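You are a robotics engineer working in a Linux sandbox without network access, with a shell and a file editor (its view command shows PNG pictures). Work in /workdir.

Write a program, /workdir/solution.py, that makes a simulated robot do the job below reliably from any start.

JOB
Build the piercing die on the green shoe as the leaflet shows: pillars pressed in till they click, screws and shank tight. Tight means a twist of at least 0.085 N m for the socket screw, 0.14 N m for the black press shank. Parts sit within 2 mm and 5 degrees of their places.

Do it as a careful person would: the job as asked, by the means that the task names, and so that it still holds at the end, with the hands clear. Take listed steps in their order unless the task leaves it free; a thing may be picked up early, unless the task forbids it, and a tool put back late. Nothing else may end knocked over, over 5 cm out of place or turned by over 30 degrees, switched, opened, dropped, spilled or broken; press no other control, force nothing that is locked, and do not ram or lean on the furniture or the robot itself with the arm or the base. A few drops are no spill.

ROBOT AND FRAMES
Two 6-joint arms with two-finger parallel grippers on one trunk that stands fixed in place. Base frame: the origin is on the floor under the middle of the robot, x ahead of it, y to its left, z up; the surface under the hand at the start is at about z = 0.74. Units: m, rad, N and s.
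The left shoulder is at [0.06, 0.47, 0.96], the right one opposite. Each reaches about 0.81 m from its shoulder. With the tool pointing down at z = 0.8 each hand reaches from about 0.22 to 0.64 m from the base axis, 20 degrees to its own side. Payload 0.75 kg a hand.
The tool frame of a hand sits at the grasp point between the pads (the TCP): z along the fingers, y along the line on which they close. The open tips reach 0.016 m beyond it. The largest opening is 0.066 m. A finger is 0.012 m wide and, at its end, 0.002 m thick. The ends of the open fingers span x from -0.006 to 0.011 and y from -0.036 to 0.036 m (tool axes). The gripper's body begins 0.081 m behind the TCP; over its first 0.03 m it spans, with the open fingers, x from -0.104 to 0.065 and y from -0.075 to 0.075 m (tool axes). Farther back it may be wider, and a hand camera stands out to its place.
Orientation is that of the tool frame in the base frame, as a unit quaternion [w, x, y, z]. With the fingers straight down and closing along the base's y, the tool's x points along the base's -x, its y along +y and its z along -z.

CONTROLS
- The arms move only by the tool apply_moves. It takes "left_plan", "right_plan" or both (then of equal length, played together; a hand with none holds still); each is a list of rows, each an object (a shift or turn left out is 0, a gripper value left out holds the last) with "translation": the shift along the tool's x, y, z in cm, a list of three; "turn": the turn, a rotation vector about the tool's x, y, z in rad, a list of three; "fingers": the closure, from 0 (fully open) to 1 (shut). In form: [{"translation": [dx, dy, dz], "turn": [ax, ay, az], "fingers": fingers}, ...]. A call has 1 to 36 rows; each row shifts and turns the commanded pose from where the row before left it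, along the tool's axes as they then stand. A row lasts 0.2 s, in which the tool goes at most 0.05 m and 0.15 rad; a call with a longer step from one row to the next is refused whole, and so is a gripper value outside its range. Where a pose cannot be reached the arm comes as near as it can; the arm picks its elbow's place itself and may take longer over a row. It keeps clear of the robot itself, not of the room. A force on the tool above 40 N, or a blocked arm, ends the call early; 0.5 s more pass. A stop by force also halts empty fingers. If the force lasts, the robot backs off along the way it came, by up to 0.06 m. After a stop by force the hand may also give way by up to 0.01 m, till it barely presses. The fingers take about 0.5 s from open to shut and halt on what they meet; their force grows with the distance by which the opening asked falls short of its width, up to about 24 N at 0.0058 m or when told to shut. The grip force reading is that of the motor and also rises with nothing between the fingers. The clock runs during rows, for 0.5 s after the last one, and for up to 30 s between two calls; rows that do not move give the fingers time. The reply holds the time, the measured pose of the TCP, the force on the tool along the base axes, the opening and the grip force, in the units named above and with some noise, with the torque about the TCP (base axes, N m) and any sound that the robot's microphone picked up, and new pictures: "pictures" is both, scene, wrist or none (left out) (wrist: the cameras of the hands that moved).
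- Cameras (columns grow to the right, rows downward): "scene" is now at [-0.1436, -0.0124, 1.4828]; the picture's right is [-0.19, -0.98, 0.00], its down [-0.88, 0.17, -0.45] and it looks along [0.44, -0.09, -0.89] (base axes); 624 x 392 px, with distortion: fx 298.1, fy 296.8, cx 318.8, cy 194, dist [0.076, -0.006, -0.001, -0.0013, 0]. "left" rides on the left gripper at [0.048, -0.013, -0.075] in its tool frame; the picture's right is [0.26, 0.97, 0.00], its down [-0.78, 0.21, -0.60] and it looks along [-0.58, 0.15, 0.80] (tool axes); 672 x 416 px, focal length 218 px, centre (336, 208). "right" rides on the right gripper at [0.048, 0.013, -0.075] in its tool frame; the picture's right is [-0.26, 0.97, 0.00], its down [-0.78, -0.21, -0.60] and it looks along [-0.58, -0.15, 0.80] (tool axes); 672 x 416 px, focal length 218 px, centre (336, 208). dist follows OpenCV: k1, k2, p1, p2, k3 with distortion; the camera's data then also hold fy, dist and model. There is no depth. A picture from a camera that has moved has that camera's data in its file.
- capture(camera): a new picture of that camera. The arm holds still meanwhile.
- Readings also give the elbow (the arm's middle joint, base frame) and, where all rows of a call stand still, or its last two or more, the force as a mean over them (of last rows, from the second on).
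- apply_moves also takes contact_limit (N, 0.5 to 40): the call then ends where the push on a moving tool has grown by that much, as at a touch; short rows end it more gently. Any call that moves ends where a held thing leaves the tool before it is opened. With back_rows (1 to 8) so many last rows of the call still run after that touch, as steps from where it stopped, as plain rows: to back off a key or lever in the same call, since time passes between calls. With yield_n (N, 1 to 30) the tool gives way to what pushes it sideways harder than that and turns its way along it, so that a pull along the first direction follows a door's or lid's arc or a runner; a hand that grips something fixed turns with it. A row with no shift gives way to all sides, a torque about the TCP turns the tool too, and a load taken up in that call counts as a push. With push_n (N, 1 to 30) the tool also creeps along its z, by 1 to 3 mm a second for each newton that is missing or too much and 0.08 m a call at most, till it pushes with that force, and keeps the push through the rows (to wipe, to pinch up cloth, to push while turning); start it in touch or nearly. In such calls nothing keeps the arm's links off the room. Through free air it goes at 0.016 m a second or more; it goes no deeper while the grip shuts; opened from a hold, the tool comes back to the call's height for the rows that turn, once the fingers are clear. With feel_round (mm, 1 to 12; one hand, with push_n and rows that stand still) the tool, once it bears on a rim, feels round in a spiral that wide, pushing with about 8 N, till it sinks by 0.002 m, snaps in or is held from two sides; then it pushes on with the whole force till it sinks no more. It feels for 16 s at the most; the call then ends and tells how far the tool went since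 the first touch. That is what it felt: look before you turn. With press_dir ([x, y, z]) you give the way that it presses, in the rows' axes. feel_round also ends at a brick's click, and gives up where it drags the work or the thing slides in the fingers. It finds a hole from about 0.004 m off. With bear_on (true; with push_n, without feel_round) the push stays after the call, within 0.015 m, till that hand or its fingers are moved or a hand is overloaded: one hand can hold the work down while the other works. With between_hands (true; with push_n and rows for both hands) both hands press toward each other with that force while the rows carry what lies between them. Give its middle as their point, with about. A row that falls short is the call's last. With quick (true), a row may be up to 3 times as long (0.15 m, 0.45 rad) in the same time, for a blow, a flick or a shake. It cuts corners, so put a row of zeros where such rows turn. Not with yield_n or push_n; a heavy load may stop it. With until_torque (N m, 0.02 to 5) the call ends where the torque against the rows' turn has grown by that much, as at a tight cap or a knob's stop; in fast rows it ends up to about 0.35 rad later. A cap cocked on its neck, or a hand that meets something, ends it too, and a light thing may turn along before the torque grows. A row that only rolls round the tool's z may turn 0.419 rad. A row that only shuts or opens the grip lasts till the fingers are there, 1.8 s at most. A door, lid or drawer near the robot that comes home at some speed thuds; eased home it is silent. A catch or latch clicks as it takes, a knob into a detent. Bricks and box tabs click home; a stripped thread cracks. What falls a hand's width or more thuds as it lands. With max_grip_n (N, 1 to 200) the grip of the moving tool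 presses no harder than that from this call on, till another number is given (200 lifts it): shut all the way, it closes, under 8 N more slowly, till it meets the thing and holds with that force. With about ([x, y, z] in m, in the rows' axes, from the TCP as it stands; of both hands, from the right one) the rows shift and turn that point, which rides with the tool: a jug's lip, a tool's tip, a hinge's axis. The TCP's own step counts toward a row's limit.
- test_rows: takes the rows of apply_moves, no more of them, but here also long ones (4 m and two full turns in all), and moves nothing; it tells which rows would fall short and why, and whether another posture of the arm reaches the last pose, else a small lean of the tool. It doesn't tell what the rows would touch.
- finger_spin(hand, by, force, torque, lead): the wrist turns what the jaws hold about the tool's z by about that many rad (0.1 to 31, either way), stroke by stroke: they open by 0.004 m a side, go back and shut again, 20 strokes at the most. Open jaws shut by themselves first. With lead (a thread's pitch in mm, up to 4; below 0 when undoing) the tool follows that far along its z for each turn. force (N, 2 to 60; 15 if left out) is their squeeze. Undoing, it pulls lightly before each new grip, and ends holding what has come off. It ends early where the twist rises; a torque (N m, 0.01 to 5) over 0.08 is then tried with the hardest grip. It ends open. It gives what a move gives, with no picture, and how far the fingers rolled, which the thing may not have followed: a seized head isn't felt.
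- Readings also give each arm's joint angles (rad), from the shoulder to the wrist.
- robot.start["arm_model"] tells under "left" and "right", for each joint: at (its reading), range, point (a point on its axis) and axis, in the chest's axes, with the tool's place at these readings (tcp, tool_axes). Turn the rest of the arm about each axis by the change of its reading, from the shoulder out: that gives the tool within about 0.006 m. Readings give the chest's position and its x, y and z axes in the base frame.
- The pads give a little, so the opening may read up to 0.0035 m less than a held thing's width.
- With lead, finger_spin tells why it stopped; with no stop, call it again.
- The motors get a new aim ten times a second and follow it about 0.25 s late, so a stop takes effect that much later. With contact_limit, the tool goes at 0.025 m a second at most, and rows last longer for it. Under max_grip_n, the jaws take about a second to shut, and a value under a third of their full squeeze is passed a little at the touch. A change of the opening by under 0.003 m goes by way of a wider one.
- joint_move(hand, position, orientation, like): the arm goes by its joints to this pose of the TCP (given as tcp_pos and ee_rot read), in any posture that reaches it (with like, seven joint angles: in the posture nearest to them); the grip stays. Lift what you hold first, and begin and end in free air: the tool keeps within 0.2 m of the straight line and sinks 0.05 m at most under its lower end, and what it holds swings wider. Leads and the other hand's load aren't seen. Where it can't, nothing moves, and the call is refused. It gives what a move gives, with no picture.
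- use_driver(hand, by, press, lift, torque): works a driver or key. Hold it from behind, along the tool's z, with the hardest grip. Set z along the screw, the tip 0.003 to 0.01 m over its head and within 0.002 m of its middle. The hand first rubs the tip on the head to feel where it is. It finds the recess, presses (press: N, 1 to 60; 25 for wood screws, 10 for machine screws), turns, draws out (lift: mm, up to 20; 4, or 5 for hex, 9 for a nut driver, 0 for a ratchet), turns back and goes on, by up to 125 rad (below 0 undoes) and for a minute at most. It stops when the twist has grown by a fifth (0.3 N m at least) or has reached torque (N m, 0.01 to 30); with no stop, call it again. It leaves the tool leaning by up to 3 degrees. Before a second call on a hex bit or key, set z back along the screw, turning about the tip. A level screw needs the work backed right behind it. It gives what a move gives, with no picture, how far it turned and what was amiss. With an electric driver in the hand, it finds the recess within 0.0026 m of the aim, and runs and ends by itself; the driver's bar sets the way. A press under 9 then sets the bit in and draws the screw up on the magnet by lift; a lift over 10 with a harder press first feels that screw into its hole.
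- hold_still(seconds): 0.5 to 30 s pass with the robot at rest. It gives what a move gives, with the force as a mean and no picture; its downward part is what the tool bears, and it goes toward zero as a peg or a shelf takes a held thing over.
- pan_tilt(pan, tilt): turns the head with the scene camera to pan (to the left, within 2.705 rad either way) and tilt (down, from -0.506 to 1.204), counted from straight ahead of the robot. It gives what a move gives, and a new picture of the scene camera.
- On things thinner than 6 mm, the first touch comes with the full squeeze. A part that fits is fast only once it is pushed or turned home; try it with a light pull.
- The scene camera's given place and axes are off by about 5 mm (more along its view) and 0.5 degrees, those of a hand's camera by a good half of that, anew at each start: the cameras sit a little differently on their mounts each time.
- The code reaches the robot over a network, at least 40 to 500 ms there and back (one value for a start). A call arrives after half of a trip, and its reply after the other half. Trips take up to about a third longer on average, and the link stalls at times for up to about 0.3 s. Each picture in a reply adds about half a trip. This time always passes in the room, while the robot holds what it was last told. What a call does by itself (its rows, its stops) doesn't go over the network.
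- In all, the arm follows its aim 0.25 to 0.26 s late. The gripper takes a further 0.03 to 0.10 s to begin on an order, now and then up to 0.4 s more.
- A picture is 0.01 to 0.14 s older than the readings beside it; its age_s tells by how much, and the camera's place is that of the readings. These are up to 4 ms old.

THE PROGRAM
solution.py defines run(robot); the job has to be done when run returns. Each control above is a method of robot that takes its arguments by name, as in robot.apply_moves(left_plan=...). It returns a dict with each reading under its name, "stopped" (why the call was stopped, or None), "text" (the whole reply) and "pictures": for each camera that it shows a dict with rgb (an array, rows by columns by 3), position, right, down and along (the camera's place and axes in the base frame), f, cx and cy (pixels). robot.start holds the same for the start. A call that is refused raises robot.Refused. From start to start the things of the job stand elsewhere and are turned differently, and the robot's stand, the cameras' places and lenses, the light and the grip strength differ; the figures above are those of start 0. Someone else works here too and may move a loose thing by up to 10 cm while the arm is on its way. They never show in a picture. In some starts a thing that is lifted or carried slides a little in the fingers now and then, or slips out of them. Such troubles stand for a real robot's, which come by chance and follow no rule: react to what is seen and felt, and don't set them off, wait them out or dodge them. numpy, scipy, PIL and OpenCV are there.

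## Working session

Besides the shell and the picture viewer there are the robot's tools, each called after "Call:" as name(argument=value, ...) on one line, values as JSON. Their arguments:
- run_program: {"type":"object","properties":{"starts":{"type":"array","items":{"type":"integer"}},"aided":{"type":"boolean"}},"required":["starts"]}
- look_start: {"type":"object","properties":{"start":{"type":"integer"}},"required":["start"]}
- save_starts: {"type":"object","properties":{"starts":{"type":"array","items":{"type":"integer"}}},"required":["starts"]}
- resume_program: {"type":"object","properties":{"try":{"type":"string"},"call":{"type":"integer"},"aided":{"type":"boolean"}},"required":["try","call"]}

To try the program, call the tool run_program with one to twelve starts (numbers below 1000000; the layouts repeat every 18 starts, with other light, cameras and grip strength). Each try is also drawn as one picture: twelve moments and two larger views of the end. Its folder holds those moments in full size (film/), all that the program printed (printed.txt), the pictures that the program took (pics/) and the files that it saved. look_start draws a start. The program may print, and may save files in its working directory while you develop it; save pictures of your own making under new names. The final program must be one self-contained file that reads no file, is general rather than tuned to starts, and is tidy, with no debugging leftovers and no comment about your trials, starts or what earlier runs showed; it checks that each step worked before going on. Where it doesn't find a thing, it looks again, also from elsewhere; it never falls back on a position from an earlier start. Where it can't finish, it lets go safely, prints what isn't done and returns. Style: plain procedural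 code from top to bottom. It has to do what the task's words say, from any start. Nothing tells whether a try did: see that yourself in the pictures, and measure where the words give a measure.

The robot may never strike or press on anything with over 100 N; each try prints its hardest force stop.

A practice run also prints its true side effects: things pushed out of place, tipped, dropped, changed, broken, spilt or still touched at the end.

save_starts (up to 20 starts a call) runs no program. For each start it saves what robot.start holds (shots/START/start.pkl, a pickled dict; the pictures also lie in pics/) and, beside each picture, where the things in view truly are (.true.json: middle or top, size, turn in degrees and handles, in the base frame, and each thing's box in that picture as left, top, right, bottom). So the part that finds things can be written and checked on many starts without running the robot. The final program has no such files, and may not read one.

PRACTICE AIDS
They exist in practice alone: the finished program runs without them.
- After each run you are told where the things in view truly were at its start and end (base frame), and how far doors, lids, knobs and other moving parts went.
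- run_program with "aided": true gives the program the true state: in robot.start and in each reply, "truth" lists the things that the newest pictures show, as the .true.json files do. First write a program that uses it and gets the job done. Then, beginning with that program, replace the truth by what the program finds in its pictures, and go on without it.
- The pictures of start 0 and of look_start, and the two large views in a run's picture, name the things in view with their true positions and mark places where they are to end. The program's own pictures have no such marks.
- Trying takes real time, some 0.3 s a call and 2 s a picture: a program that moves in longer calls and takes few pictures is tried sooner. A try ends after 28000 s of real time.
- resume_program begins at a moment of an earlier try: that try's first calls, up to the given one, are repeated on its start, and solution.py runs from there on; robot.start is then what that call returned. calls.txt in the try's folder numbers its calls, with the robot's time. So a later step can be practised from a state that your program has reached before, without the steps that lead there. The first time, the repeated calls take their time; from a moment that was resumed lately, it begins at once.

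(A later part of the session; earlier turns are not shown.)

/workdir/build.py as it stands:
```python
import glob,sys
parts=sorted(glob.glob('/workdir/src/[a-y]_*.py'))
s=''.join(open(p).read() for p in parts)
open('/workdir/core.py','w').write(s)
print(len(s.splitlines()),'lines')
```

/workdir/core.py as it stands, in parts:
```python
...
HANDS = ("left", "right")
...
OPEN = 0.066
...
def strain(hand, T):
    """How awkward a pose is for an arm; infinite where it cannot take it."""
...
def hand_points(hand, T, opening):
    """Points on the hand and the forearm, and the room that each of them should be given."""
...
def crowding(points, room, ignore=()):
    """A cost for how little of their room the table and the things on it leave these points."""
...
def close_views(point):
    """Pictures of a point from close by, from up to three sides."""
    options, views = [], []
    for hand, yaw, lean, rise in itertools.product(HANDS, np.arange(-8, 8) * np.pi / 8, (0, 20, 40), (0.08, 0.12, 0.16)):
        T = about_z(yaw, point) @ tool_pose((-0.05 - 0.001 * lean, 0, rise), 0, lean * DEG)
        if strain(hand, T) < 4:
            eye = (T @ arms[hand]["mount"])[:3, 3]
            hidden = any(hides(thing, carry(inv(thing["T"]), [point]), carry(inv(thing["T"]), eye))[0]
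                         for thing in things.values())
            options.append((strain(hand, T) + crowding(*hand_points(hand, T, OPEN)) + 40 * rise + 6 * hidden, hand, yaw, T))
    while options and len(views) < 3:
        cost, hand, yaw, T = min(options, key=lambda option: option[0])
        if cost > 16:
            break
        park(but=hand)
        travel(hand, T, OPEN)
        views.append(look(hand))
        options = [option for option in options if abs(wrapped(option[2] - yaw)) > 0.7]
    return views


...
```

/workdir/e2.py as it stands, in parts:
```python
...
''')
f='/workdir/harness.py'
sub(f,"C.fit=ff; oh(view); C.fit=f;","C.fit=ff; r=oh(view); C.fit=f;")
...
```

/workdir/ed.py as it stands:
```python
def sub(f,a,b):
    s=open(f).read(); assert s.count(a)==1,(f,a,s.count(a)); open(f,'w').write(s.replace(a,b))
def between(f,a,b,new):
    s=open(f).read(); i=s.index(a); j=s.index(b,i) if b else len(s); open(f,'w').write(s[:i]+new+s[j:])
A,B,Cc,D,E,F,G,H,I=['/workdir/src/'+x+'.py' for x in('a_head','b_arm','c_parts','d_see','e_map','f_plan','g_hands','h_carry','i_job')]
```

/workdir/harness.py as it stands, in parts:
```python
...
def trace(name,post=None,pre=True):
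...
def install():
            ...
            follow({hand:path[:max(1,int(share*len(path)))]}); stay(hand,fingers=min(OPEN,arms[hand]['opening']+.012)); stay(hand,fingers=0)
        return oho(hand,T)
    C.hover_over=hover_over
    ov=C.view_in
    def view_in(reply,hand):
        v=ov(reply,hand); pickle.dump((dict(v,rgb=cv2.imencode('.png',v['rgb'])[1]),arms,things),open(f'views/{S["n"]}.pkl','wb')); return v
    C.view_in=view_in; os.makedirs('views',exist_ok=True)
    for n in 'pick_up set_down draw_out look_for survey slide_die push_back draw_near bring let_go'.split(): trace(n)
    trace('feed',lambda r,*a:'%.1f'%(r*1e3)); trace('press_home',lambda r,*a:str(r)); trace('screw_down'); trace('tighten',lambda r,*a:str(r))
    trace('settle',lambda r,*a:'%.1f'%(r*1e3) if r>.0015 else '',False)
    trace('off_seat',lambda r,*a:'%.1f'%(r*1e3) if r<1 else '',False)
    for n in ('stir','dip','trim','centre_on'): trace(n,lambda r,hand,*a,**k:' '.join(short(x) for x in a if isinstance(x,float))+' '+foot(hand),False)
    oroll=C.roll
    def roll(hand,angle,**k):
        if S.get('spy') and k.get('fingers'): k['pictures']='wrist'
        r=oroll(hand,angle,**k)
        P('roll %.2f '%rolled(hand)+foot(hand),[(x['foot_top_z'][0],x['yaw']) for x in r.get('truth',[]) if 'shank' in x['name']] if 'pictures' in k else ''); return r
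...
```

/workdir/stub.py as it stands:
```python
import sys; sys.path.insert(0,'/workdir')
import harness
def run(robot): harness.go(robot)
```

```bash
cd /workdir && cat src/e_map.py
```

```text
# ---------------------------------------------------------------- calibration and the map of the table

CELL, CORNER, CELLS = 0.0025, np.array([0.15, -0.65]), (280, 520)
LEAFLET_LEAN = 25 * DEG
PLATES = ("die plate", "stripper", "punch plate", "blue plate")
SMALL_PARTS = ("spring 1", "spring 2", "shank", "screw 1", "screw 2")
RACK = {"pillar 1": (-100, 23.5), "pillar 2": (-45, 23.5),
        "punch 1": (0, 10), "punch 2": (36, 10), "punch 3": (72, 10), "punch 4": (108, 10)}
LIKELY, SURE = 0.6, 0.7     # scores above which a part is taken to be there, and without a closer look
table_top = {}


def calibrate(sightings):
    """Find the joints' offsets, the cameras' seats and the slabs' places that best explain the sightings."""
    names = sorted({name for _, name, _, _ in sightings})
    prior = np.array([1.0, 0.5, 0.5, 2.5, 2.5, 3.0] * np.array(DEG)).tolist() + [3 * MM] * 3 + [0.3 * DEG] * 3
    for round_ in range(8):
        H = np.diag(np.r_[np.tile(prior, 2) ** -2.0, np.ones(3 * len(names))])
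        state = [np.r_[arms[hand]["offset"], twist(inv(CAMERA[hand]) @ arms[hand]["mount"])] for hand in HANDS]
        g = -H @ np.r_[np.concatenate(state), np.zeros(3 * len(names))]
        for view, name, seen, information in sightings:
            hand, T = view["hand"], things[name]["T"]
            tool, J = forward(hand, view["q"] + arms[hand]["offset"])
            camera = tool @ arms[hand]["mount"]
            A = np.zeros((6, len(g)))
            first = 12 * HANDS.index(hand)
            for column, origin, motion in ((first, tool, J), (first + 6, camera, np.kron(np.eye(2), camera[:3, :3]))):
                slide = motion[:3] + np.cross(motion[3:].T, T[:3, 3] - origin[:3, 3]).T
                A[:, column:column + 6] = -np.vstack([T[:3, :3].T @ slide, T[:3, :3].T @ motion[3:]])
            A[[0, 1, 5], 24 + 3 * names.index(name) + np.arange(3)] = 1
            error = twist(inv(T) @ camera @ seen)
            W = np.linalg.inv(np.linalg.inv(information + np.eye(6)) + spread_of(0.25, 0.25, 0.08, 0.08))
            if round_ > 2:
                W /= 1 + error @ W @ error / 12
            H += A.T @ W @ A
            g += A.T @ W @ error
        step = np.linalg.solve(H, g)
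        for hand, d in zip(HANDS, step[:24].reshape(2, 12)):
            arms[hand]["offset"] = arms[hand]["offset"] + d[:6]
            arms[hand]["mount"] = arms[hand]["mount"] @ nudge(d[6:])
        for name, (x, y, yaw) in zip(names, step[24:].reshape(-1, 3)):
            things[name]["T"] = things[name]["T"] @ about_z(yaw, (x, y, 0))
    return np.linalg.inv(H)


def sighting(view, name, spread, guess=None):
    result = fit(view, things[name], spread, guess)
    if result["score"] > 0.55 and result["count"] > 40:
        return [(view, name, inv(camera_of(view)) @ result["T"], result["information"])]
    return []


def shoe_guess(view):
    """The shoe's pose from its green patch, where a picture shows the whole of it."""
    green = (colour_map(view, "green") > 0.5).astype(np.uint8) * free_pixels(view, 12)
    contours = cv2.findContours(green, cv2.RETR_EXTERNAL, cv2.CHAIN_APPROX_NONE)[0]
    for contour in sorted(contours, key=cv2.contourArea, reverse=True)[:2]:
        rim = ground_points(view, contour[:, 0].astype(float), TABLE + 0.016)
        middle, (length, width), angle = cv2.minAreaRect(rim.astype(np.float32))
        if width > length:
            length, width, angle = width, length, angle + 90
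        if 0.19 < length < 0.25 and 0.085 < width < 0.13:
            return about_z((angle % 180 - 180) * DEG, (*middle, TABLE))
    return None


def open_pixels(view, known):
    """Where the picture shows neither the fingers nor any of the known things."""
    free, back = free_pixels(view), inv(camera_of(view))
    for thing in known:
        corners = carry(back @ thing["T"], thing["hull"])
        behind = corners[:, 2] < 0.01
        a, b = corners[~behind][:, None], corners[behind][None]
        cuts = a + (b - a) * (a[..., 2:] - 0.01) / (a[..., 2:] - b[..., 2:])
        corners = np.vstack([corners[~behind], cuts.reshape(-1, 3)])
        if len(corners):
            hull = cv2.convexHull(project(view, corners).round().astype(np.int32))
            cv2.fillConvexPoly(free, hull, 0)
            cv2.polylines(free, [hull], True, 0, 3)
    return free


def sifted(views, colour, known=None):
    """The views with two more layers: where they show this colour, and where they show anything not yet known."""
    if known is None:
        known = [thing for name, thing in things.items() if name != "leaflet" or colour == "steel"]
    masks = [open_pixels(view, known) * np.uint8(255) for view in views]
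    return [dict(view, layers=cv2.merge([(colour_map(view, colour) * mask).astype(np.uint8), mask]))
            for view, mask in zip(views, masks)]


def ground_map(views, heights):
    """How much each cell of the table has the sifted colour at these heights, as a mean over the views that see it."""
    x, y = np.meshgrid(np.arange(CELLS[0], dtype=np.float32), np.arange(CELLS[1], dtype=np.float32))
    total, weights = np.zeros_like(x), np.full_like(x, 500.0)
    for view in views:
        lens = np.array([[view["f"], 0, view["centre"][0]], [0, view["f"], view["centre"][1]], [0, 0, 1]])
        for height in heights:
            plane = [[CELL, 0, CORNER[0]], [0, CELL, CORNER[1]], [0, 0, height], [0, 0, 1]]
            H = lens @ inv(camera_of(view))[:3] @ plane
            flat = cv2.warpPerspective(view["layers"], H, CELLS, flags=cv2.INTER_LINEAR | cv2.WARP_INVERSE_MAP)
            found, seen = cv2.split(flat)
            depth = float(H[2, 0]) * x + float(H[2, 1]) * y + float(H[2, 2])
            weight = (depth > 0.04) / (depth ** 2 + 0.15 ** 2) / len(heights)
            total += weight * found
            weights += weight * seen
    return total / weights


def cover(views, thing, T):
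    """By how many pixels a round thing at T covers more of the sifted colour than of anything else."""
    total = 0
    for view in views:
        corners, shape = carry(inv(camera_of(view)) @ T, thing["hull"]), np.zeros(view["rgb"].shape[:2], np.uint8)
        if corners[:, 2].min() > 0.04:
            for section in project(view, corners).reshape(-1, 16, 2):
                cv2.fillConvexPoly(shape, cv2.convexHull((section * 8).astype(np.int32)), 1, shift=3)
            total += view["layers"][shape > 0].sum(0) @ [1, -0.5] / 255
    return total


def patches(layer, length, width, row=(0,)):
    """Where on the table a patch of this size, or a row of them, stands out of a ground map: middles and directions."""
    span = length + np.ptp(row)
    cells = int(np.hypot(span, width) / 2 / CELL) + 6
    x, y = np.meshgrid(*[np.arange(-cells, cells + 1) * CELL] * 2)
    best, direction = np.zeros_like(layer), np.zeros_like(layer)
    for yaw in np.linspace(-np.pi, 0, 1 if span == width else int(min(45, 300 * span + 6)), endpoint=False):
        c, s = np.cos(yaw), np.sin(yaw)
        along = np.min([abs(c * x + s * y - at) for at in row], 0)
        beyond = np.maximum(along - length / 2, abs(c * y - s * x) - width / 2)
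        inside, ring = beyond < 0, (beyond > 0.002) & (beyond < 0.01)
        contrast = cv2.filter2D(layer, -1, inside / inside.sum() - ring / ring.sum())
        direction[contrast > best] = yaw
        best = np.maximum(best, contrast)
    found, least = [], 0.12
    while len(found) < 6:
        _, contrast, _, (column, row) = cv2.minMaxLoc(best)
        if contrast < least:
            break
        middle = CORNER + CELL * np.array([column, row])
        if on_table(middle, 0.01):
            found.append((middle, float(direction[row, column])))
            least = max(least, 0.55 * contrast)
        cv2.circle(best, (column, row), int(max(span / 2, 0.018) / CELL), 0, -1)
    return found


def on_table(point, margin=0.0):
    """Whether a point lies on the table, and not behind the leaflet."""
    along, behind, _ = carry(inv(things["leaflet"]["T"]), (*point[:2], TABLE))
    inside = cv2.pointPolygonTest(table_top["rim"], (float(point[0]), float(point[1])), True)
    return inside > margin and (behind < -margin or abs(along) > 0.21)


def candidates(views, kind, way, floor):
    """Poses in which the pictures show a kind of thing "upright", "lying" or "upside down", with their scores."""
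    thing = KINDS[kind]
    length, width, height = thing["size"]

    def located(T, yaw, count=3):
        return locate(views, thing, T, spread_of(2 + 15 * length, 0.7, 0.3, yaw, T), count)

    if "sections" not in thing:
        return [located(about_z(yaw, (*middle, floor)), 2.5)
                for middle, yaw in patches(ground_map(views, [floor + height]), length, width)]
    if way == "lying":
        return [max((located(raised(lying(thing, middle, yaw + turn), floor - TABLE), 6, 6) for turn in (0, np.pi)),
                    key=lambda entry: cover(views, thing, entry[0]))
                for middle, yaw in patches(ground_map(views, [floor + width / 2]), height, 0.7 * width)]
    layer = ground_map(views, floor + height * np.array([0.35, 0.65, 0.9]))
    flip = about_y(np.pi, (0, 0, height)) if way == "upside down" and len(thing["sections"]) > 1 else np.eye(4)
    return [located(pose((*middle, floor)) @ flip, 0.01) for middle, _ in patches(layer, 0.7 * width, 0.7 * width)]


def top_score(found):
    return max((score for _, score in found), default=0.0)


def resting_poses(views, kind, floor=TABLE):
    """Poses, with their scores, in which the pictures show one more thing of a kind at rest on a floor."""
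    thing, found = KINDS[kind], []
    views = sifted(views, thing["colour"])
    for way in ("upright", "lying", "upside down")[:1 + len(thing.get("sections", ()))]:
        if top_score(found) < LIKELY:
            found += [(T, score) for T, score in candidates(views, kind, way, floor)
                      if all(distance(other, centre_of(dict(thing, T=T))) > 0.003 for other in things.values())]
    return found


def likeliest(name, found):
    if top_score(found) < LIKELY:
        raise Missing("not seen: " + name)
    return max(found, key=lambda entry: entry[1])[0]


def seek(views, name, poses):
    """The likeliest of the poses(views) of a part. What the pictures leave in doubt is looked at from close by."""
    visited = []
    while True:
        found = sorted(poses(views), key=lambda entry: -entry[1])
        spots = [centre_of(dict(KINDS[kind_of(name)], T=T)) for T, score in found if score > 0.25]
        spots = [spot for spot in spots if all(np.linalg.norm(spot - other) > 0.04 for other in visited)]
        if top_score(found) > SURE or not spots or len(visited) == 3:
            return likeliest(name, found)
        visited.append(spots[0])
        views = views + close_views(spots[0])


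def brightness(views, T):
    """How bright the top of a plate is against the table."""
    values = []
    for view in views:
        spot = carry(inv(camera_of(view)) @ T, (0, 0.014, 0.01))
        column, row = project(view, spot).round().astype(int)
        if 0 <= row < view["rgb"].shape[0] and 0 <= column < view["rgb"].shape[1] and free_pixels(view)[row, column]:
            values.append(np.log(view["rgb"][row, column, 1] + 6.0) - view["table"][1])
    return np.median(values)


def leaflet_pose(views):
    """The leaflet leans back from the long near edge of the white patch behind the shoe."""
    white = (ground_map(sifted(views, "white"), [TABLE + 0.002]) > 0.6).astype(np.uint8)
    shoe = np.round((things["shoe"]["T"][:2, 3] - CORNER) / CELL).astype(int)
    behind = np.zeros_like(white)
    behind[max(shoe[1] - 130, 0):shoe[1] + 130, shoe[0] + 30:] = 1
    contours = cv2.findContours(cv2.morphologyEx(white * behind, cv2.MORPH_OPEN, np.ones((9, 3))),
                                cv2.RETR_EXTERNAL, cv2.CHAIN_APPROX_NONE)[0]
    rim = [contour for contour in contours if len(contour) > 40]
    if not rim:
        raise Trouble("the leaflet was not seen")
    rim = CORNER + CELL * cv2.approxPolyDP(cv2.convexHull(np.vstack(rim)), 2, True)[:, 0]
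    a, b = min(zip(rim, np.roll(rim, 1, 0)), key=lambda edge: -(edge[0] - edge[1])[1] ** 2 + (edge[0] + edge[1])[0] / 2)
    yaw = np.arctan((a - b)[0] / (b - a)[1]) - np.pi / 2
    return about_z(yaw, (*(a + b) / 2, TABLE)) @ pose(turn=(-LEAFLET_LEAN, 0, 0)) @ pose((0, 0.008, 0))


def calibrate_on(views, names, spread):
    sightings = [entry for view in views for name in names for entry in sighting(view, name, spread)]
    calibrate(sightings)
    move_die(things["shoe"]["T"])


def map_shoe(views):
    """Find the shoe and get a first calibration from it."""
    sightings = []
    for view in views:
        guess = shoe_guess(view)
        if guess is not None:
            add_thing("shoe", guess)
            sightings += sighting(view, "shoe", spread_of(6, 8, 3, 2))
    if len({view["hand"] for view, *_ in sightings}) < 2 or len(sightings) < 5:
        raise Trouble("the shoe was not seen")
    calibrate(sightings)
    join_die("shoe", np.eye(4))
    for number, (x, y) in enumerate(DOWELS, 1):
        add_thing(f"dowel {number}", np.eye(4))
        join_die(f"dowel {number}", seat_at(x, y, 22))
    calibrate_on(views, ["shoe"], spread_of(2, 2, 0.7, 0.7))


def map_table(views):
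    """Find the leaflet and the rim of the table."""
    add_thing("leaflet", leaflet_pose(views))
    bare = (ground_map(sifted(views, "table"), [TABLE]) > 0.6).astype(np.uint8)
    bare = cv2.morphologyEx(bare, cv2.MORPH_OPEN, np.ones((7, 7)))
    rim = max(cv2.findContours(bare, cv2.RETR_EXTERNAL, cv2.CHAIN_APPROX_NONE)[0], key=cv2.contourArea)
    rim = CORNER + CELL * cv2.convexHull(rim)
    rim[..., 0] = np.minimum(rim[..., 0], things["leaflet"]["T"][0, 3] + 0.08)
    table_top["rim"] = rim.astype(np.float32)


def map_plates(views):
    """Find the four plates on their rests and finish the calibration with them."""
    for name, kind in zip(PLATES[::-1], ("blue plate", "punch plate", "die plate", "die plate")):
        if name not in things:
            add_thing(name, likeliest(name, resting_poses(views, kind, TABLE + 0.02)))
    poses = sorted((things[name]["T"] for name in ("stripper", "die plate")), key=lambda T: brightness(views, T))
    things["stripper"]["T"], things["die plate"]["T"] = poses
    for name in PLATES:
        things[name]["T"] = about_z(heading(things[name]["T"]), (*things[name]["T"][:2, 3], TABLE + 0.02))
    for spread in (spread_of(3, 2, 0.7, 1), spread_of(1, 1, 0.4, 0.4)):
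        calibrate_on(views, ("shoe",) + PLATES, spread)
    for rest, pair in (("short rest", PLATES[:2]), ("long rest", PLATES[2:])):
        A, B = (things[name]["T"] for name in pair)
        add_thing(rest, about_z(heading(A), (*(A + B)[:2, 3] / 2, TABLE)))
        things[pair[0]]["home"], things[pair[1]]["home"] = A, B


def map_rack(views):
    """Find the rack, with its pillars and punches, by the row of the punches' heads."""
    seats = {"rack": np.eye(4)} | {name: seat_at(along, 0, height) for name, (along, height) in RACK.items()}
    rack = dict(members=[dict(KINDS[kind_of(name)], seat=seat) for name, seat in seats.items()])
    heads = ground_map(sifted(views, "steel"), [TABLE + 0.063])
    for middle, yaw in patches(heads, 0.011, 0.011, (-0.054, -0.018, 0.018, 0.054)):
        guesses = [about_z(yaw + turn, (*middle, TABLE)) @ seat_at(-54, 0, 0) for turn in (0, np.pi)]
        T, score = max((locate(views, rack, T, spread_of(3, 0.5, 0.2, 2)) for T in guesses), key=lambda entry: entry[1])
        if score > 0.54:
            for name, seat in seats.items():
                add_thing(name, about_z(heading(T), (*T[:2, 3], TABLE)) @ seat)
                things[name]["home"] = things[name]["T"]
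            return
    raise Trouble("the rack was not seen")


def map_block(views):
    """Find the hex key by its handle, and the block that runs from its foot."""
    handles = patches(ground_map(sifted(views, "orange"), [TABLE + 0.114]), 0.06, 0.02)
    if not handles:
        raise Trouble("the hex key was not seen")
    bare = ground_map(sifted(views, "table"), [TABLE + 0.02])
    spots = [[(x, y, 0) for x in np.linspace(-0.07, 0.06, 27) for y in (-aside, aside)] for aside in (0.008, 0.03)]

    def contrast(T):
        cells = np.clip((carry(T, spots)[..., :2] - CORNER) / CELL + 0.5, 0, np.array(CELLS) - 1).astype(int)
        inside, beside = bare[cells[..., 1], cells[..., 0]]
        return beside.mean() - inside.mean()

    middle, yaw = handles[0]
    guesses = [about_z(way, (*middle, TABLE)) @ seat_at(-107, 0, 0) for way in np.arange(0, 2 * np.pi, 0.03)]
    add_thing("block", locate(views, KINDS["block"], max(guesses, key=contrast), spread_of(4, 0.5, 0.2, 3))[0])
    add_thing("post", things["block"]["T"] @ seat_at(107, 0, 0))
    add_thing("key", things["post"]["T"] @ seat_at(0, 0, 60))
    add_thing("handle", about_z(yaw, carry(things["post"]["T"], (0, 0, 0.094))))


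def map_small_parts(views):
    for name in SMALL_PARTS:
        if name not in things:
            add_thing(name, seek(views, name, lambda views: resting_poses(views, kind_of(name))))


# ---------------------------------------------------------------- finding a fallen part

LEVELS = 56
GREYS = ("steel", "dark", "white", None)


def footprints():
    """Two maps of the table: how many cells high things stand on it, and where a hand could get at a fallen part."""
    def cells(points):
        return cv2.convexHull(((points[..., :2] - CORNER) / CELL).round().astype(np.int32))

    heights, area, reach = np.zeros((3, *CELLS[::-1]), np.float32)
    hulls = [carry(thing["T"], thing["hull"]) for name, thing in things.items() if name not in ("leaflet", "base")]
    for hull in sorted(hulls, key=lambda hull: hull[:, 2].max()):
        cv2.fillConvexPoly(heights, cells(hull), (hull[:, 2].max() - TABLE) / CELL)
    cv2.fillConvexPoly(area, cells(table_top["rim"]), 1)
    behind = carry(things["leaflet"]["T"], [(x, y, 0) for x in (-0.23, 0.23) for y in (-0.02, 0.3)])
    for shoulder in SHOULDER.values():
        cv2.circle(reach, cells(shoulder[None])[0, 0].tolist(), int(0.73 / CELL), 1, -1)
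    return heights, cv2.fillConvexPoly(area * reach, cells(behind), 0)


def filling(thing):
    """Points spread through a thing, counted from its middle."""
    length, width, height = thing["size"]
    if "sections" not in thing:
        return np.array([(x * length, y * width, 0)
                         for x in np.linspace(-0.48, 0.48, 13) for y in np.linspace(-0.45, 0.45, 6)])
    return np.array([(0.7 * radius * np.cos(angle), 0.7 * radius * np.sin(angle), z - height / 2)
                     for radius, low, high in thing["sections"] for z in np.arange(low + 0.5 * MM, high, height / 16)
                     for angle in np.arange(4) * np.pi / 2 + 300 * z])


def fullest_pose(grid, heights, thing):
    """The pose in which a thing fills most of a grid's colour and rests on something; and how much it fills."""
    points, round_ = filling(thing), "sections" in thing
    cells = np.argwhere(grid >= 0.5 * grid.max())
    odds = grid[tuple(cells.T)].astype(float) ** 4 + 1e-9
    middles = np.r_[CORNER, TABLE] + CELL * cells[random.choice(len(cells), 8000, p=odds / odds.sum()), ::-1]
    angles = random.normal(size=(8000, 3)) * [0.35 * (not round_), 0.15 * (not round_), 3]
    if round_:
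        ways = [0, np.pi / 2 - thing["tip"], np.pi * (len(thing["sections"]) > 1)]
        angles[:, 1] = random.choice(ways, 8000, p=[0.1, 0.8, 0.1])
    turns = Rotation.from_euler("xyz", angles)
    for scale in 0.7 ** np.arange(10):
        R = turns.as_matrix()
        placed = middles[:, None] + points @ R.transpose(0, 2, 1)
        x, y, z = np.rint((placed - np.r_[CORNER, TABLE]) / CELL).astype(int).T
        x, y = x.clip(0, CELLS[0] - 1), y.clip(0, CELLS[1] - 1)
        unlikely = np.maximum(-z.min(0), 0) + np.maximum((z - heights[y, x]).min(0) - 3, 0)
        on_edge = np.maximum(0.7 - R[:, 2, 2], 0) * (not round_)
        scores = grid[z.clip(0, len(grid) - 1), y, x].mean(0) - 0.05 * unlikely - on_edge
        best = np.repeat(np.argsort(-scores)[:80], 20)
        noise = scale * random.normal(size=(1600, 6)) * (np.arange(1600) % 20 > 0)[:, None]
        middles = middles[best] + 0.1 * thing["size"].max() * noise[:, :3]
        turns = Rotation.from_rotvec(0.25 * noise[:, 3:] * [not round_, not round_, 1]) * turns[best]
    return pose(middles[0], turns[0].as_rotvec()) @ pose((0, 0, -thing["size"][2] / 2)), scores.max()


def fallen_poses(views, thing, apart):
    """Poses in which the pictures show a thing, apart from all others or anywhere, scored by colour and by edges."""
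    colour, round_, cells = thing["colour"], "sections" in thing, int(thing["size"].max() / CELL / 2)
    alike = [other for other in things.values() if other["colour"] == colour or {other["colour"], colour} <= set(GREYS)]
    views, (heights, area) = sifted(views, colour, None if apart else alike * round_), footprints()
    if apart:
        area *= cv2.dilate(heights, np.ones((11, 11))) == 0
    grid = np.array([ground_map(views, [TABLE + CELL * level]) for level in range(2 * cells + 2 if apart else LEVELS)])
    grid = area * (grid - [cv2.GaussianBlur(layer, (0, 0), thing["size"][1] / CELL) for layer in grid])
    level = np.arange(len(grid))[:, None, None]
    highest = cv2.dilate(heights, np.ones((cells, cells))) + 2 * cells * round_ + 12
    grid *= (level >= heights * round_) & (level < highest)
    found = []
    for _ in range(6):
        T, filled = fullest_pose(grid, heights, thing)
        column, row = ((centre_of(dict(thing, T=T))[:2] - CORNER) / CELL).astype(int)
        grid[:, max(row - cells // 2, 0):row + cells // 2, max(column - cells // 2, 0):column + cells // 2] *= 0.3
        lowest = carry(T, thing["hull"])[:, 2].min() - TABLE
        settled = round_ and lowest < 0.006
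        if filled > 0.25:
            T = raised(T, -lowest * settled)
            T, score = locate(views, thing, T, spread_of(3, *((0.7, 0.3) if settled else (3, 4)), 4, T), 6)
            found.append((T, score + 0.4 * (filled - 0.3)))
    return found
```

```bash
cd /workdir && cat src/i_job.py
```

```text
# ---------------------------------------------------------------- screwing

# Pitch and depth of the grip on the head (mm), and the twist to be read at the wrist (N m), friction included.
THREADS = {"screw": (1.0, 4, 0.21), "shank": (1.5, 12, 0.26)}
STROKE = 2.6


def roll(hand, angle, **options):
    """Turn the last joint alone, to an angle counted the way that tightens."""
    q, end = arms[hand]["q"], -SIDE[hand] * angle
    angles = np.linspace(q[5], end, int(abs(end - q[5]) / 0.4) + 2)[1:]
    return follow({hand: [np.r_[q[:5], a] for a in angles]}, touching=True, **options)


def rolled(hand):
    return -SIDE[hand] * arms[hand]["q"][5]


def centre_on(hand, point, slack):
    """Bring the middle between the fingertips to a point, or up to slack below it."""
    for _ in range(4):
        tips = carry(tool_now(hand), (0, 0, 0.016))
        shift = point - tips
        shift[2] -= np.clip(shift[2], 0, slack)
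        if shift[2] < -0.0025:
            dip(hand, -shift[2] - 0.0015)
        elif np.hypot(*shift[:2]) > 0.0009 or abs(shift[2]) > 0.0005:
            follow({hand: [elbow_step(hand, tips, shift)]}, touching=True)
        else:
            break


def tighten(hand, name, head, tight):
    """Turn on in small steps until the twist is reached, or until the head stands fast and its corners part the pads.

    The pads' middle is kept over the head, which would otherwise work its way out of them."""
    stay(hand, fingers=0)
    twists, narrowest = [0.0], arms[hand]["opening"]
    while holds(hand, name) and rolled(hand) < STROKE:
        pads, along = carry(tool_now(hand), (0.002, 0, 0.016)), tool_now(hand)[:3, 0]
        q = wrist_step(hand, pads, along * (along @ (head - pads))) - [0, 0, 0, 0, 0, 0.22 * SIDE[hand]]
        twists.append(follow({hand: [q]}, touching=True)[hand + "_wrist_torque"][2])
        narrowest = min(narrowest, arms[hand]["opening"])
        if min(twists[-2:]) >= tight or arms[hand]["opening"] > narrowest + 0.3 * MM and max(twists[-3:]) > 0.15:
            return True
    return False


def screw_down(name, seat, length):
    """Turn a part that stands in its thread down by the thread's length, and tighten it twice."""
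    thing, (pitch, depth, tight) = things[name], THREADS[kind_of(name)]
    opening, lead = (GRIPS[kind_of(name)][2] + 8) * MM, pitch * MM / (2 * np.pi)

    def tips(height):
        return carry(on_die(seat), (0, 0, thing["size"][2] - depth * MM + max(height, 0)))

    def upright(hand, height):
        return tool_pose(tips(height + 0.016), bearing(hand, tips(0)) + STROKE, 0)

    hand = min(HANDS, key=lambda hand: np.linalg.norm(wrist_of(hand, upright(hand, 0))))
    to_go, firm = length / lead, 0
    park(but=hand)
    for attempt in range(4):
        travel(hand, upright(hand, max(to_go * lead, 0) + depth * MM + 0.02), opening)
        find_die(hand)
        move(hand, upright(hand, max(to_go * lead, 0) + 0.002), 0.3)
        while to_go > -25:
            centre_on(hand, tips(to_go * lead), max(to_go * lead - 0.001, 0))
            start, back = rolled(hand), -STROKE
            if to_go > 3.5 and not attempt:
                roll(hand, min(STROKE, start + to_go - 2), fingers=0)
            elif tighten(hand, name, tips(0), tight):
                firm += 1
                back += (rolled(hand) + STROKE - 0.45) % (np.pi / 3)       # a fresh grip, on the head's flats
            if firm == 2 or not holds(hand, name):
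                break
            to_go -= rolled(hand) - start
            roll(hand, back, fingers=opening)
        withdraw(hand, opening, stand_off(name))
        if firm == 2:
            return
        if to_go <= -25:
            break
    raise Missing(name + " does not get tight")


# ---------------------------------------------------------------- sliding the die

WORK_X = 0.345      # with the shoe this near, a hand can stand upright over each of its threads
SHARES = np.linspace(0, 1, 7)


def loose_parts():
    return [name for name in SMALL_PARTS if "seat" not in things[name]]


def lane(start, end):
    """Points that the shoe passes through between two shifts."""
    body = carry(things["shoe"]["T"], body_points(things["shoe"]))
    return np.vstack([body + shift for shift in np.linspace(start, end, 11)])


def work_shift():
    """The shift that brings the shoe into good reach of both arms, with a free way there and straight back."""
    x, y = things["shoe"]["T"][:2, 3]

    def cost(shift):
        points = np.vstack([lane(0, shift), lane(shift, shift * (0.1, 1, 0))]) + [0, 0, 0.016]
        tight = crowding(points, np.full(len(points), 0.015), loose_parts() + ["shoe", "dowel 1", "dowel 2"])
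        return tight + 30 * max(abs(y + shift[1]) - 0.04, 0) + 10 * abs(shift[1])

    return min((np.array([WORK_X - x, aside, 0]) for aside in np.linspace(-0.025, 0.025, 11)), key=cost)


def handhold(hand, point, depth, opening, shift):
    """The tool's pose at a point of the die that suits a hand best along the die's way and keeps it to its side."""
    touched = loose_parts() + ["shoe", "dowel 1", "dowel 2"]
    moving = touched + [name for name, thing in things.items() if "seat" in thing]
    S = things["shoe"]["T"]

    def cost(T):
        aside = (SIDE[hand] * (carry(T, BODY) - S[:3, 3])[:, 1]).min()
        poses = [pose(share * shift) @ T for share in SHARES]
        return (max(strain(hand, P) + crowding(*hand_points(hand, P, opening), moving) for P in poses)
                + crowding(*hand_points(hand, T, opening), touched) + 8 * (1 + T[2, 2]) + 2000 * max(0.022 - aside, 0))

    return inv(S) @ min((grasp_pose(carry(S, np.array(point) * MM), -SIDE[hand] * yaw * DEG, lean * DEG, depth)
                         for yaw in range(30, 91, 10) for lean in range(20, 61, 5)), key=cost)


def slide_die(handholds, shift, gap):
    """Move both hands by a shift, the die following them after a gap; then see where it has got to.

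    The die's drag and the joints' friction may add up to a stop on force; a few of these are ridden out."""
    starts, length = {hand: on_die(T) for hand, T in handholds.items()}, np.linalg.norm(shift)
    done, stops = 0.0, 0
    while done < 1 and stops < 6 and (gap or min(arm["opening"] for arm in arms.values()) > 0.003):
        shares = np.unique(np.minimum(done + np.arange(1, 16) * 0.003 / length, 1))
        lifts = np.clip(0.4 * (shares * length - gap), 0, 0.5 * gap)     # a pushing finger would bear down on the die
        paths = {hand: [inverse(hand, raised(pose(share * shift) @ T, lift)) for share, lift in zip(shares, lifts)]
                 for hand, T in starts.items()}
        done = shares[-1]
        if follow(paths, touching=True)["cut"]:
            done = min((tool_now(hand) - T)[:3, 3] @ shift for hand, T in starts.items()) / length ** 2
            stops += 1
    moved = np.mean([(tool_now(hand) - T)[:3, 3] for hand, T in starts.items()], 0)
    move_die(pose(moved * max(1 - gap / np.linalg.norm(moved), 0)) @ things["shoe"]["T"])
    for hand in HANDS:
        withdraw(hand, 0 if gap else 0.026, pose((0, 0, -0.06)))
    views = [view_in(stay(hand, fingers=OPEN, pictures="wrist"), hand) for hand in HANDS]
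    if not all([refit_die(view, 4, 2) for view in views]):
        move_die(locate(survey(0), die(), things["shoe"]["T"], spread_of(15, 0.5, 0.2, 6))[0])


def dowel_holds(shift):
    return {hand: handhold(hand, (x, y, 36), 0.005, 0.026, shift) for hand, (x, y) in zip(HANDS, DOWELS)}


def in_the_way(shift):
    """The loose parts that the shoe or the hands would come near while drawing it."""
    hands = np.vstack([hand_points(hand, pose(share * shift) @ on_die(T), 0.026)[0]
                       for hand, T in dowel_holds(shift).items() for share in SHARES])
    start, passed, found = lane(0, 0 * shift), lane(0, shift), []
    for name in loose_parts():
        gap, gap_now, from_hands = (distance(things[name], points).min() for points in (passed, start, hands))
        if gap < 0.015 or gap < min(0.03, gap_now - 0.003) or from_hands < 0.012:
            found.append(name)
    return sorted(found, key=lambda name: -things[name]["size"][2])


def take_dowel(hand, T):
    """Grip a dowel with the tool at T on the die. Returns whether the fingers have it."""
    travel(hand, on_die(T) @ pose((0, 0, -0.045)), 0.026)
    find_die(hand, 2.5, 1)
    move(hand, on_die(T), 0.4, relax=True)
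    if settle(hand, on_die(T), 1.5 * MM) < 5 * MM:
        stay(hand, fingers=0)
    return 0.003 < arms[hand]["opening"] < 0.008


def draw_near():
    """Clear the shoe's lane and draw the shoe toward the robot by its two dowels."""
    shift = work_shift()
    goal = things["shoe"]["T"][:3, 3] + shift
    for _ in range(9):
        blocking = in_the_way(shift)
        if blocking:
            bring(blocking[0])
            continue
        handholds = dowel_holds(shift)
        if all([take_dowel(hand, T) for hand, T in handholds.items()]):
            slide_die(handholds, shift, 0)
        else:
            for hand in HANDS:
                withdraw(hand, 0.026, pose((0, 0, -0.06)))
        shift = goal - things["shoe"]["T"][:3, 3]
        if np.linalg.norm(shift) < 0.015:
            return
    raise Trouble("the shoe could not be drawn near")


def push_back(home):
    """Push the die straight back to where the shoe stood, with the shut fingers against its near face."""
    for _ in range(4):
        park()
        length = (home - things["shoe"]["T"])[0, 3]
        if length < 0.025:
            break
        shift = np.array([length + 0.003, 0, 0])
        handholds = {hand: handhold(hand, (-80 * SIDE[hand], -62, 12), 0, 0, shift) for hand in HANDS}
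        for hand, T in handholds.items():
            travel(hand, on_die(T) @ pose((0, 0, -0.03)), 0)
            move(hand, on_die(T), 0.4, relax=True)
            settle(hand, on_die(T), 2 * MM)
        slide_die(handholds, shift, 0.01)
    if np.linalg.norm((home - things["shoe"]["T"])[:3, 3]) > 0.045:
        raise Trouble("the die does not go back to its place")


# ---------------------------------------------------------------- the job

# The leaflet's steps: the kind of part, its seat on the shoe, and how far above that the fingers let go of it (mm).
STEPS = ([("die plate", (0, 0, 22), 0), ("stripper", (0, 0, 33), 0)]
         + [("screw", (x, y, 15), 6) for x, y in SCREW_HOLES]
         + [("pillar", (x, y, 5.5), 0) for x, y in PILLAR_HOLES[::-1]]
         + [("spring", (x, y, 26), 0) for x, y in PILLAR_HOLES]
         + [("punch plate", (0, 0, 72), 0)]
         + [("punch", (x, y, 38), 0.5) for x, y in PUNCH_HOLES[::-1]]
         + [("blue plate", (0, 0, 92), 0), ("shank", (0, 0, 92.5), 5)])


def start_up(robot):
    """Begin with an empty map and both hands parked."""
    link["robot"] = robot
    things.clear()
    add_thing("base", pose((-0.006, 0, TABLE)))
    for hand in HANDS:
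        arms[hand] = dict(offset=np.zeros(6), mount=CAMERA[hand], held=None)
    for hand in sorted(HANDS, key=lambda hand: -SIDE[hand] * robot.start[hand + "_tcp_pos"][1]):
        reset_command(hand, PARK[hand])


def map_everything():
    """Calibrate the arms and find all things, with fresh pictures from other places for what is not seen."""
    stages = [map_shoe, map_table, map_plates, map_rack, map_block, map_small_parts]
    for again in range(4):
        views = survey(again)
        try:
            while stages:
                stages[0](views)
                stages.pop(0)
            return
        except Trouble as trouble:
            print(trouble)
    raise Trouble("not everything was found")


def do_step(kind, seat, early):
    """Put the handiest part of a kind on its seat, and screw it down if it has a thread."""
    seat, early = seat_at(*seat), early * MM
    names = [name for name, thing in things.items() if kind_of(name) == kind and "seat" not in thing]
    if len(names) > 1:
        goal = stances(names[0], on_die(raised(seat, early)))
        names.sort(key=lambda name: transfer(name, stances(name, things[name]["T"]), goal)["cost"])
    bring(names[0], seat, early, screw_down if kind in THREADS else None)
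    join_die(names[0], seat)


def let_go():
    """Set down whatever is still held: in a good place or, failing that, right below."""
    try:
        put_aside()
    except Trouble:
        for hand, arm in arms.items():
            if arm["held"]:
                foot = things[arm["held"]]["T"][2, 3]
                move(hand, raised(tool_now(hand), TABLE - foot), 0.3, touching=True, contact_limit=15)
                withdraw(hand, opening_for(arm["held"]), stand_off(arm["held"]))


def run(robot):
    """Map the table, draw the shoe near, build the die on it, push it back and take the hands away."""
    steps, home = list(STEPS), None
    try:
        start_up(robot)
        map_everything()
        home = things["shoe"]["T"]
        draw_near()
        while steps:
            do_step(*steps[0])
            steps.pop(0)
    except Exception as trouble:
        print(f"Stopped: {trouble}. Not done: {', '.join(step[0] for step in steps)}.")
    for ending in (let_go, lambda: home is None or push_back(home), park):
        try:
            ending()
        except Exception as trouble:
            print(f"Not done: {trouble}.")
    if not steps:
        print("The die is built.")
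```

```bash
cd /workdir && cat > e7.py <<'EOF'
from ed import *
sub(G,'''    options, views = [], []
    for hand, yaw, lean, rise in itertools.product(HANDS, np.arange(-8, 8) * np.pi / 8, (0, 20, 40), (0.08, 0.12, 0.16)):
''','''    options, views, yaws = [], [], np.arange(-8, 8) * np.pi / 8
    for hand, yaw, lean, rise in itertools.product(HANDS, yaws, (0, 20, 40), (0.08, 0.12, 0.16)):
''')
sub(G,'''            options.append((strain(hand, T) + crowding(*hand_points(hand, T, OPEN)) + 40 * rise + 6 * hidden, hand, yaw, T))
''','''            cost = strain(hand, T) + crowding(*hand_points(hand, T, OPEN)) + 40 * rise + 6 * hidden
            options.append((cost, hand, yaw, T))
''')
sub('harness.py','''    trace('feed',''','''    trace('close_views',lambda r,*a:'%s %d views'%(np.round(a[0]*1e3),len(r))); trace('side_view',None); trace('seen_on_die',lambda r,*a:'' if r else 'NOT SEEN',False)
    trace('likeliest',lambda r,n,f:'%s %s'%(n,sorted([round(s,2) for _,s in f])[::-1][:4]),False)
    trace('feed',''')
EOF
python e7.py && python build.py && awk 'length>120{print FILENAME": "FNR}' core.py; cp stub.py solution.py; python -c "import harness; harness.install()"; rmdir views; cp core.py v/core_041.py
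```

```text
2015 lines
```

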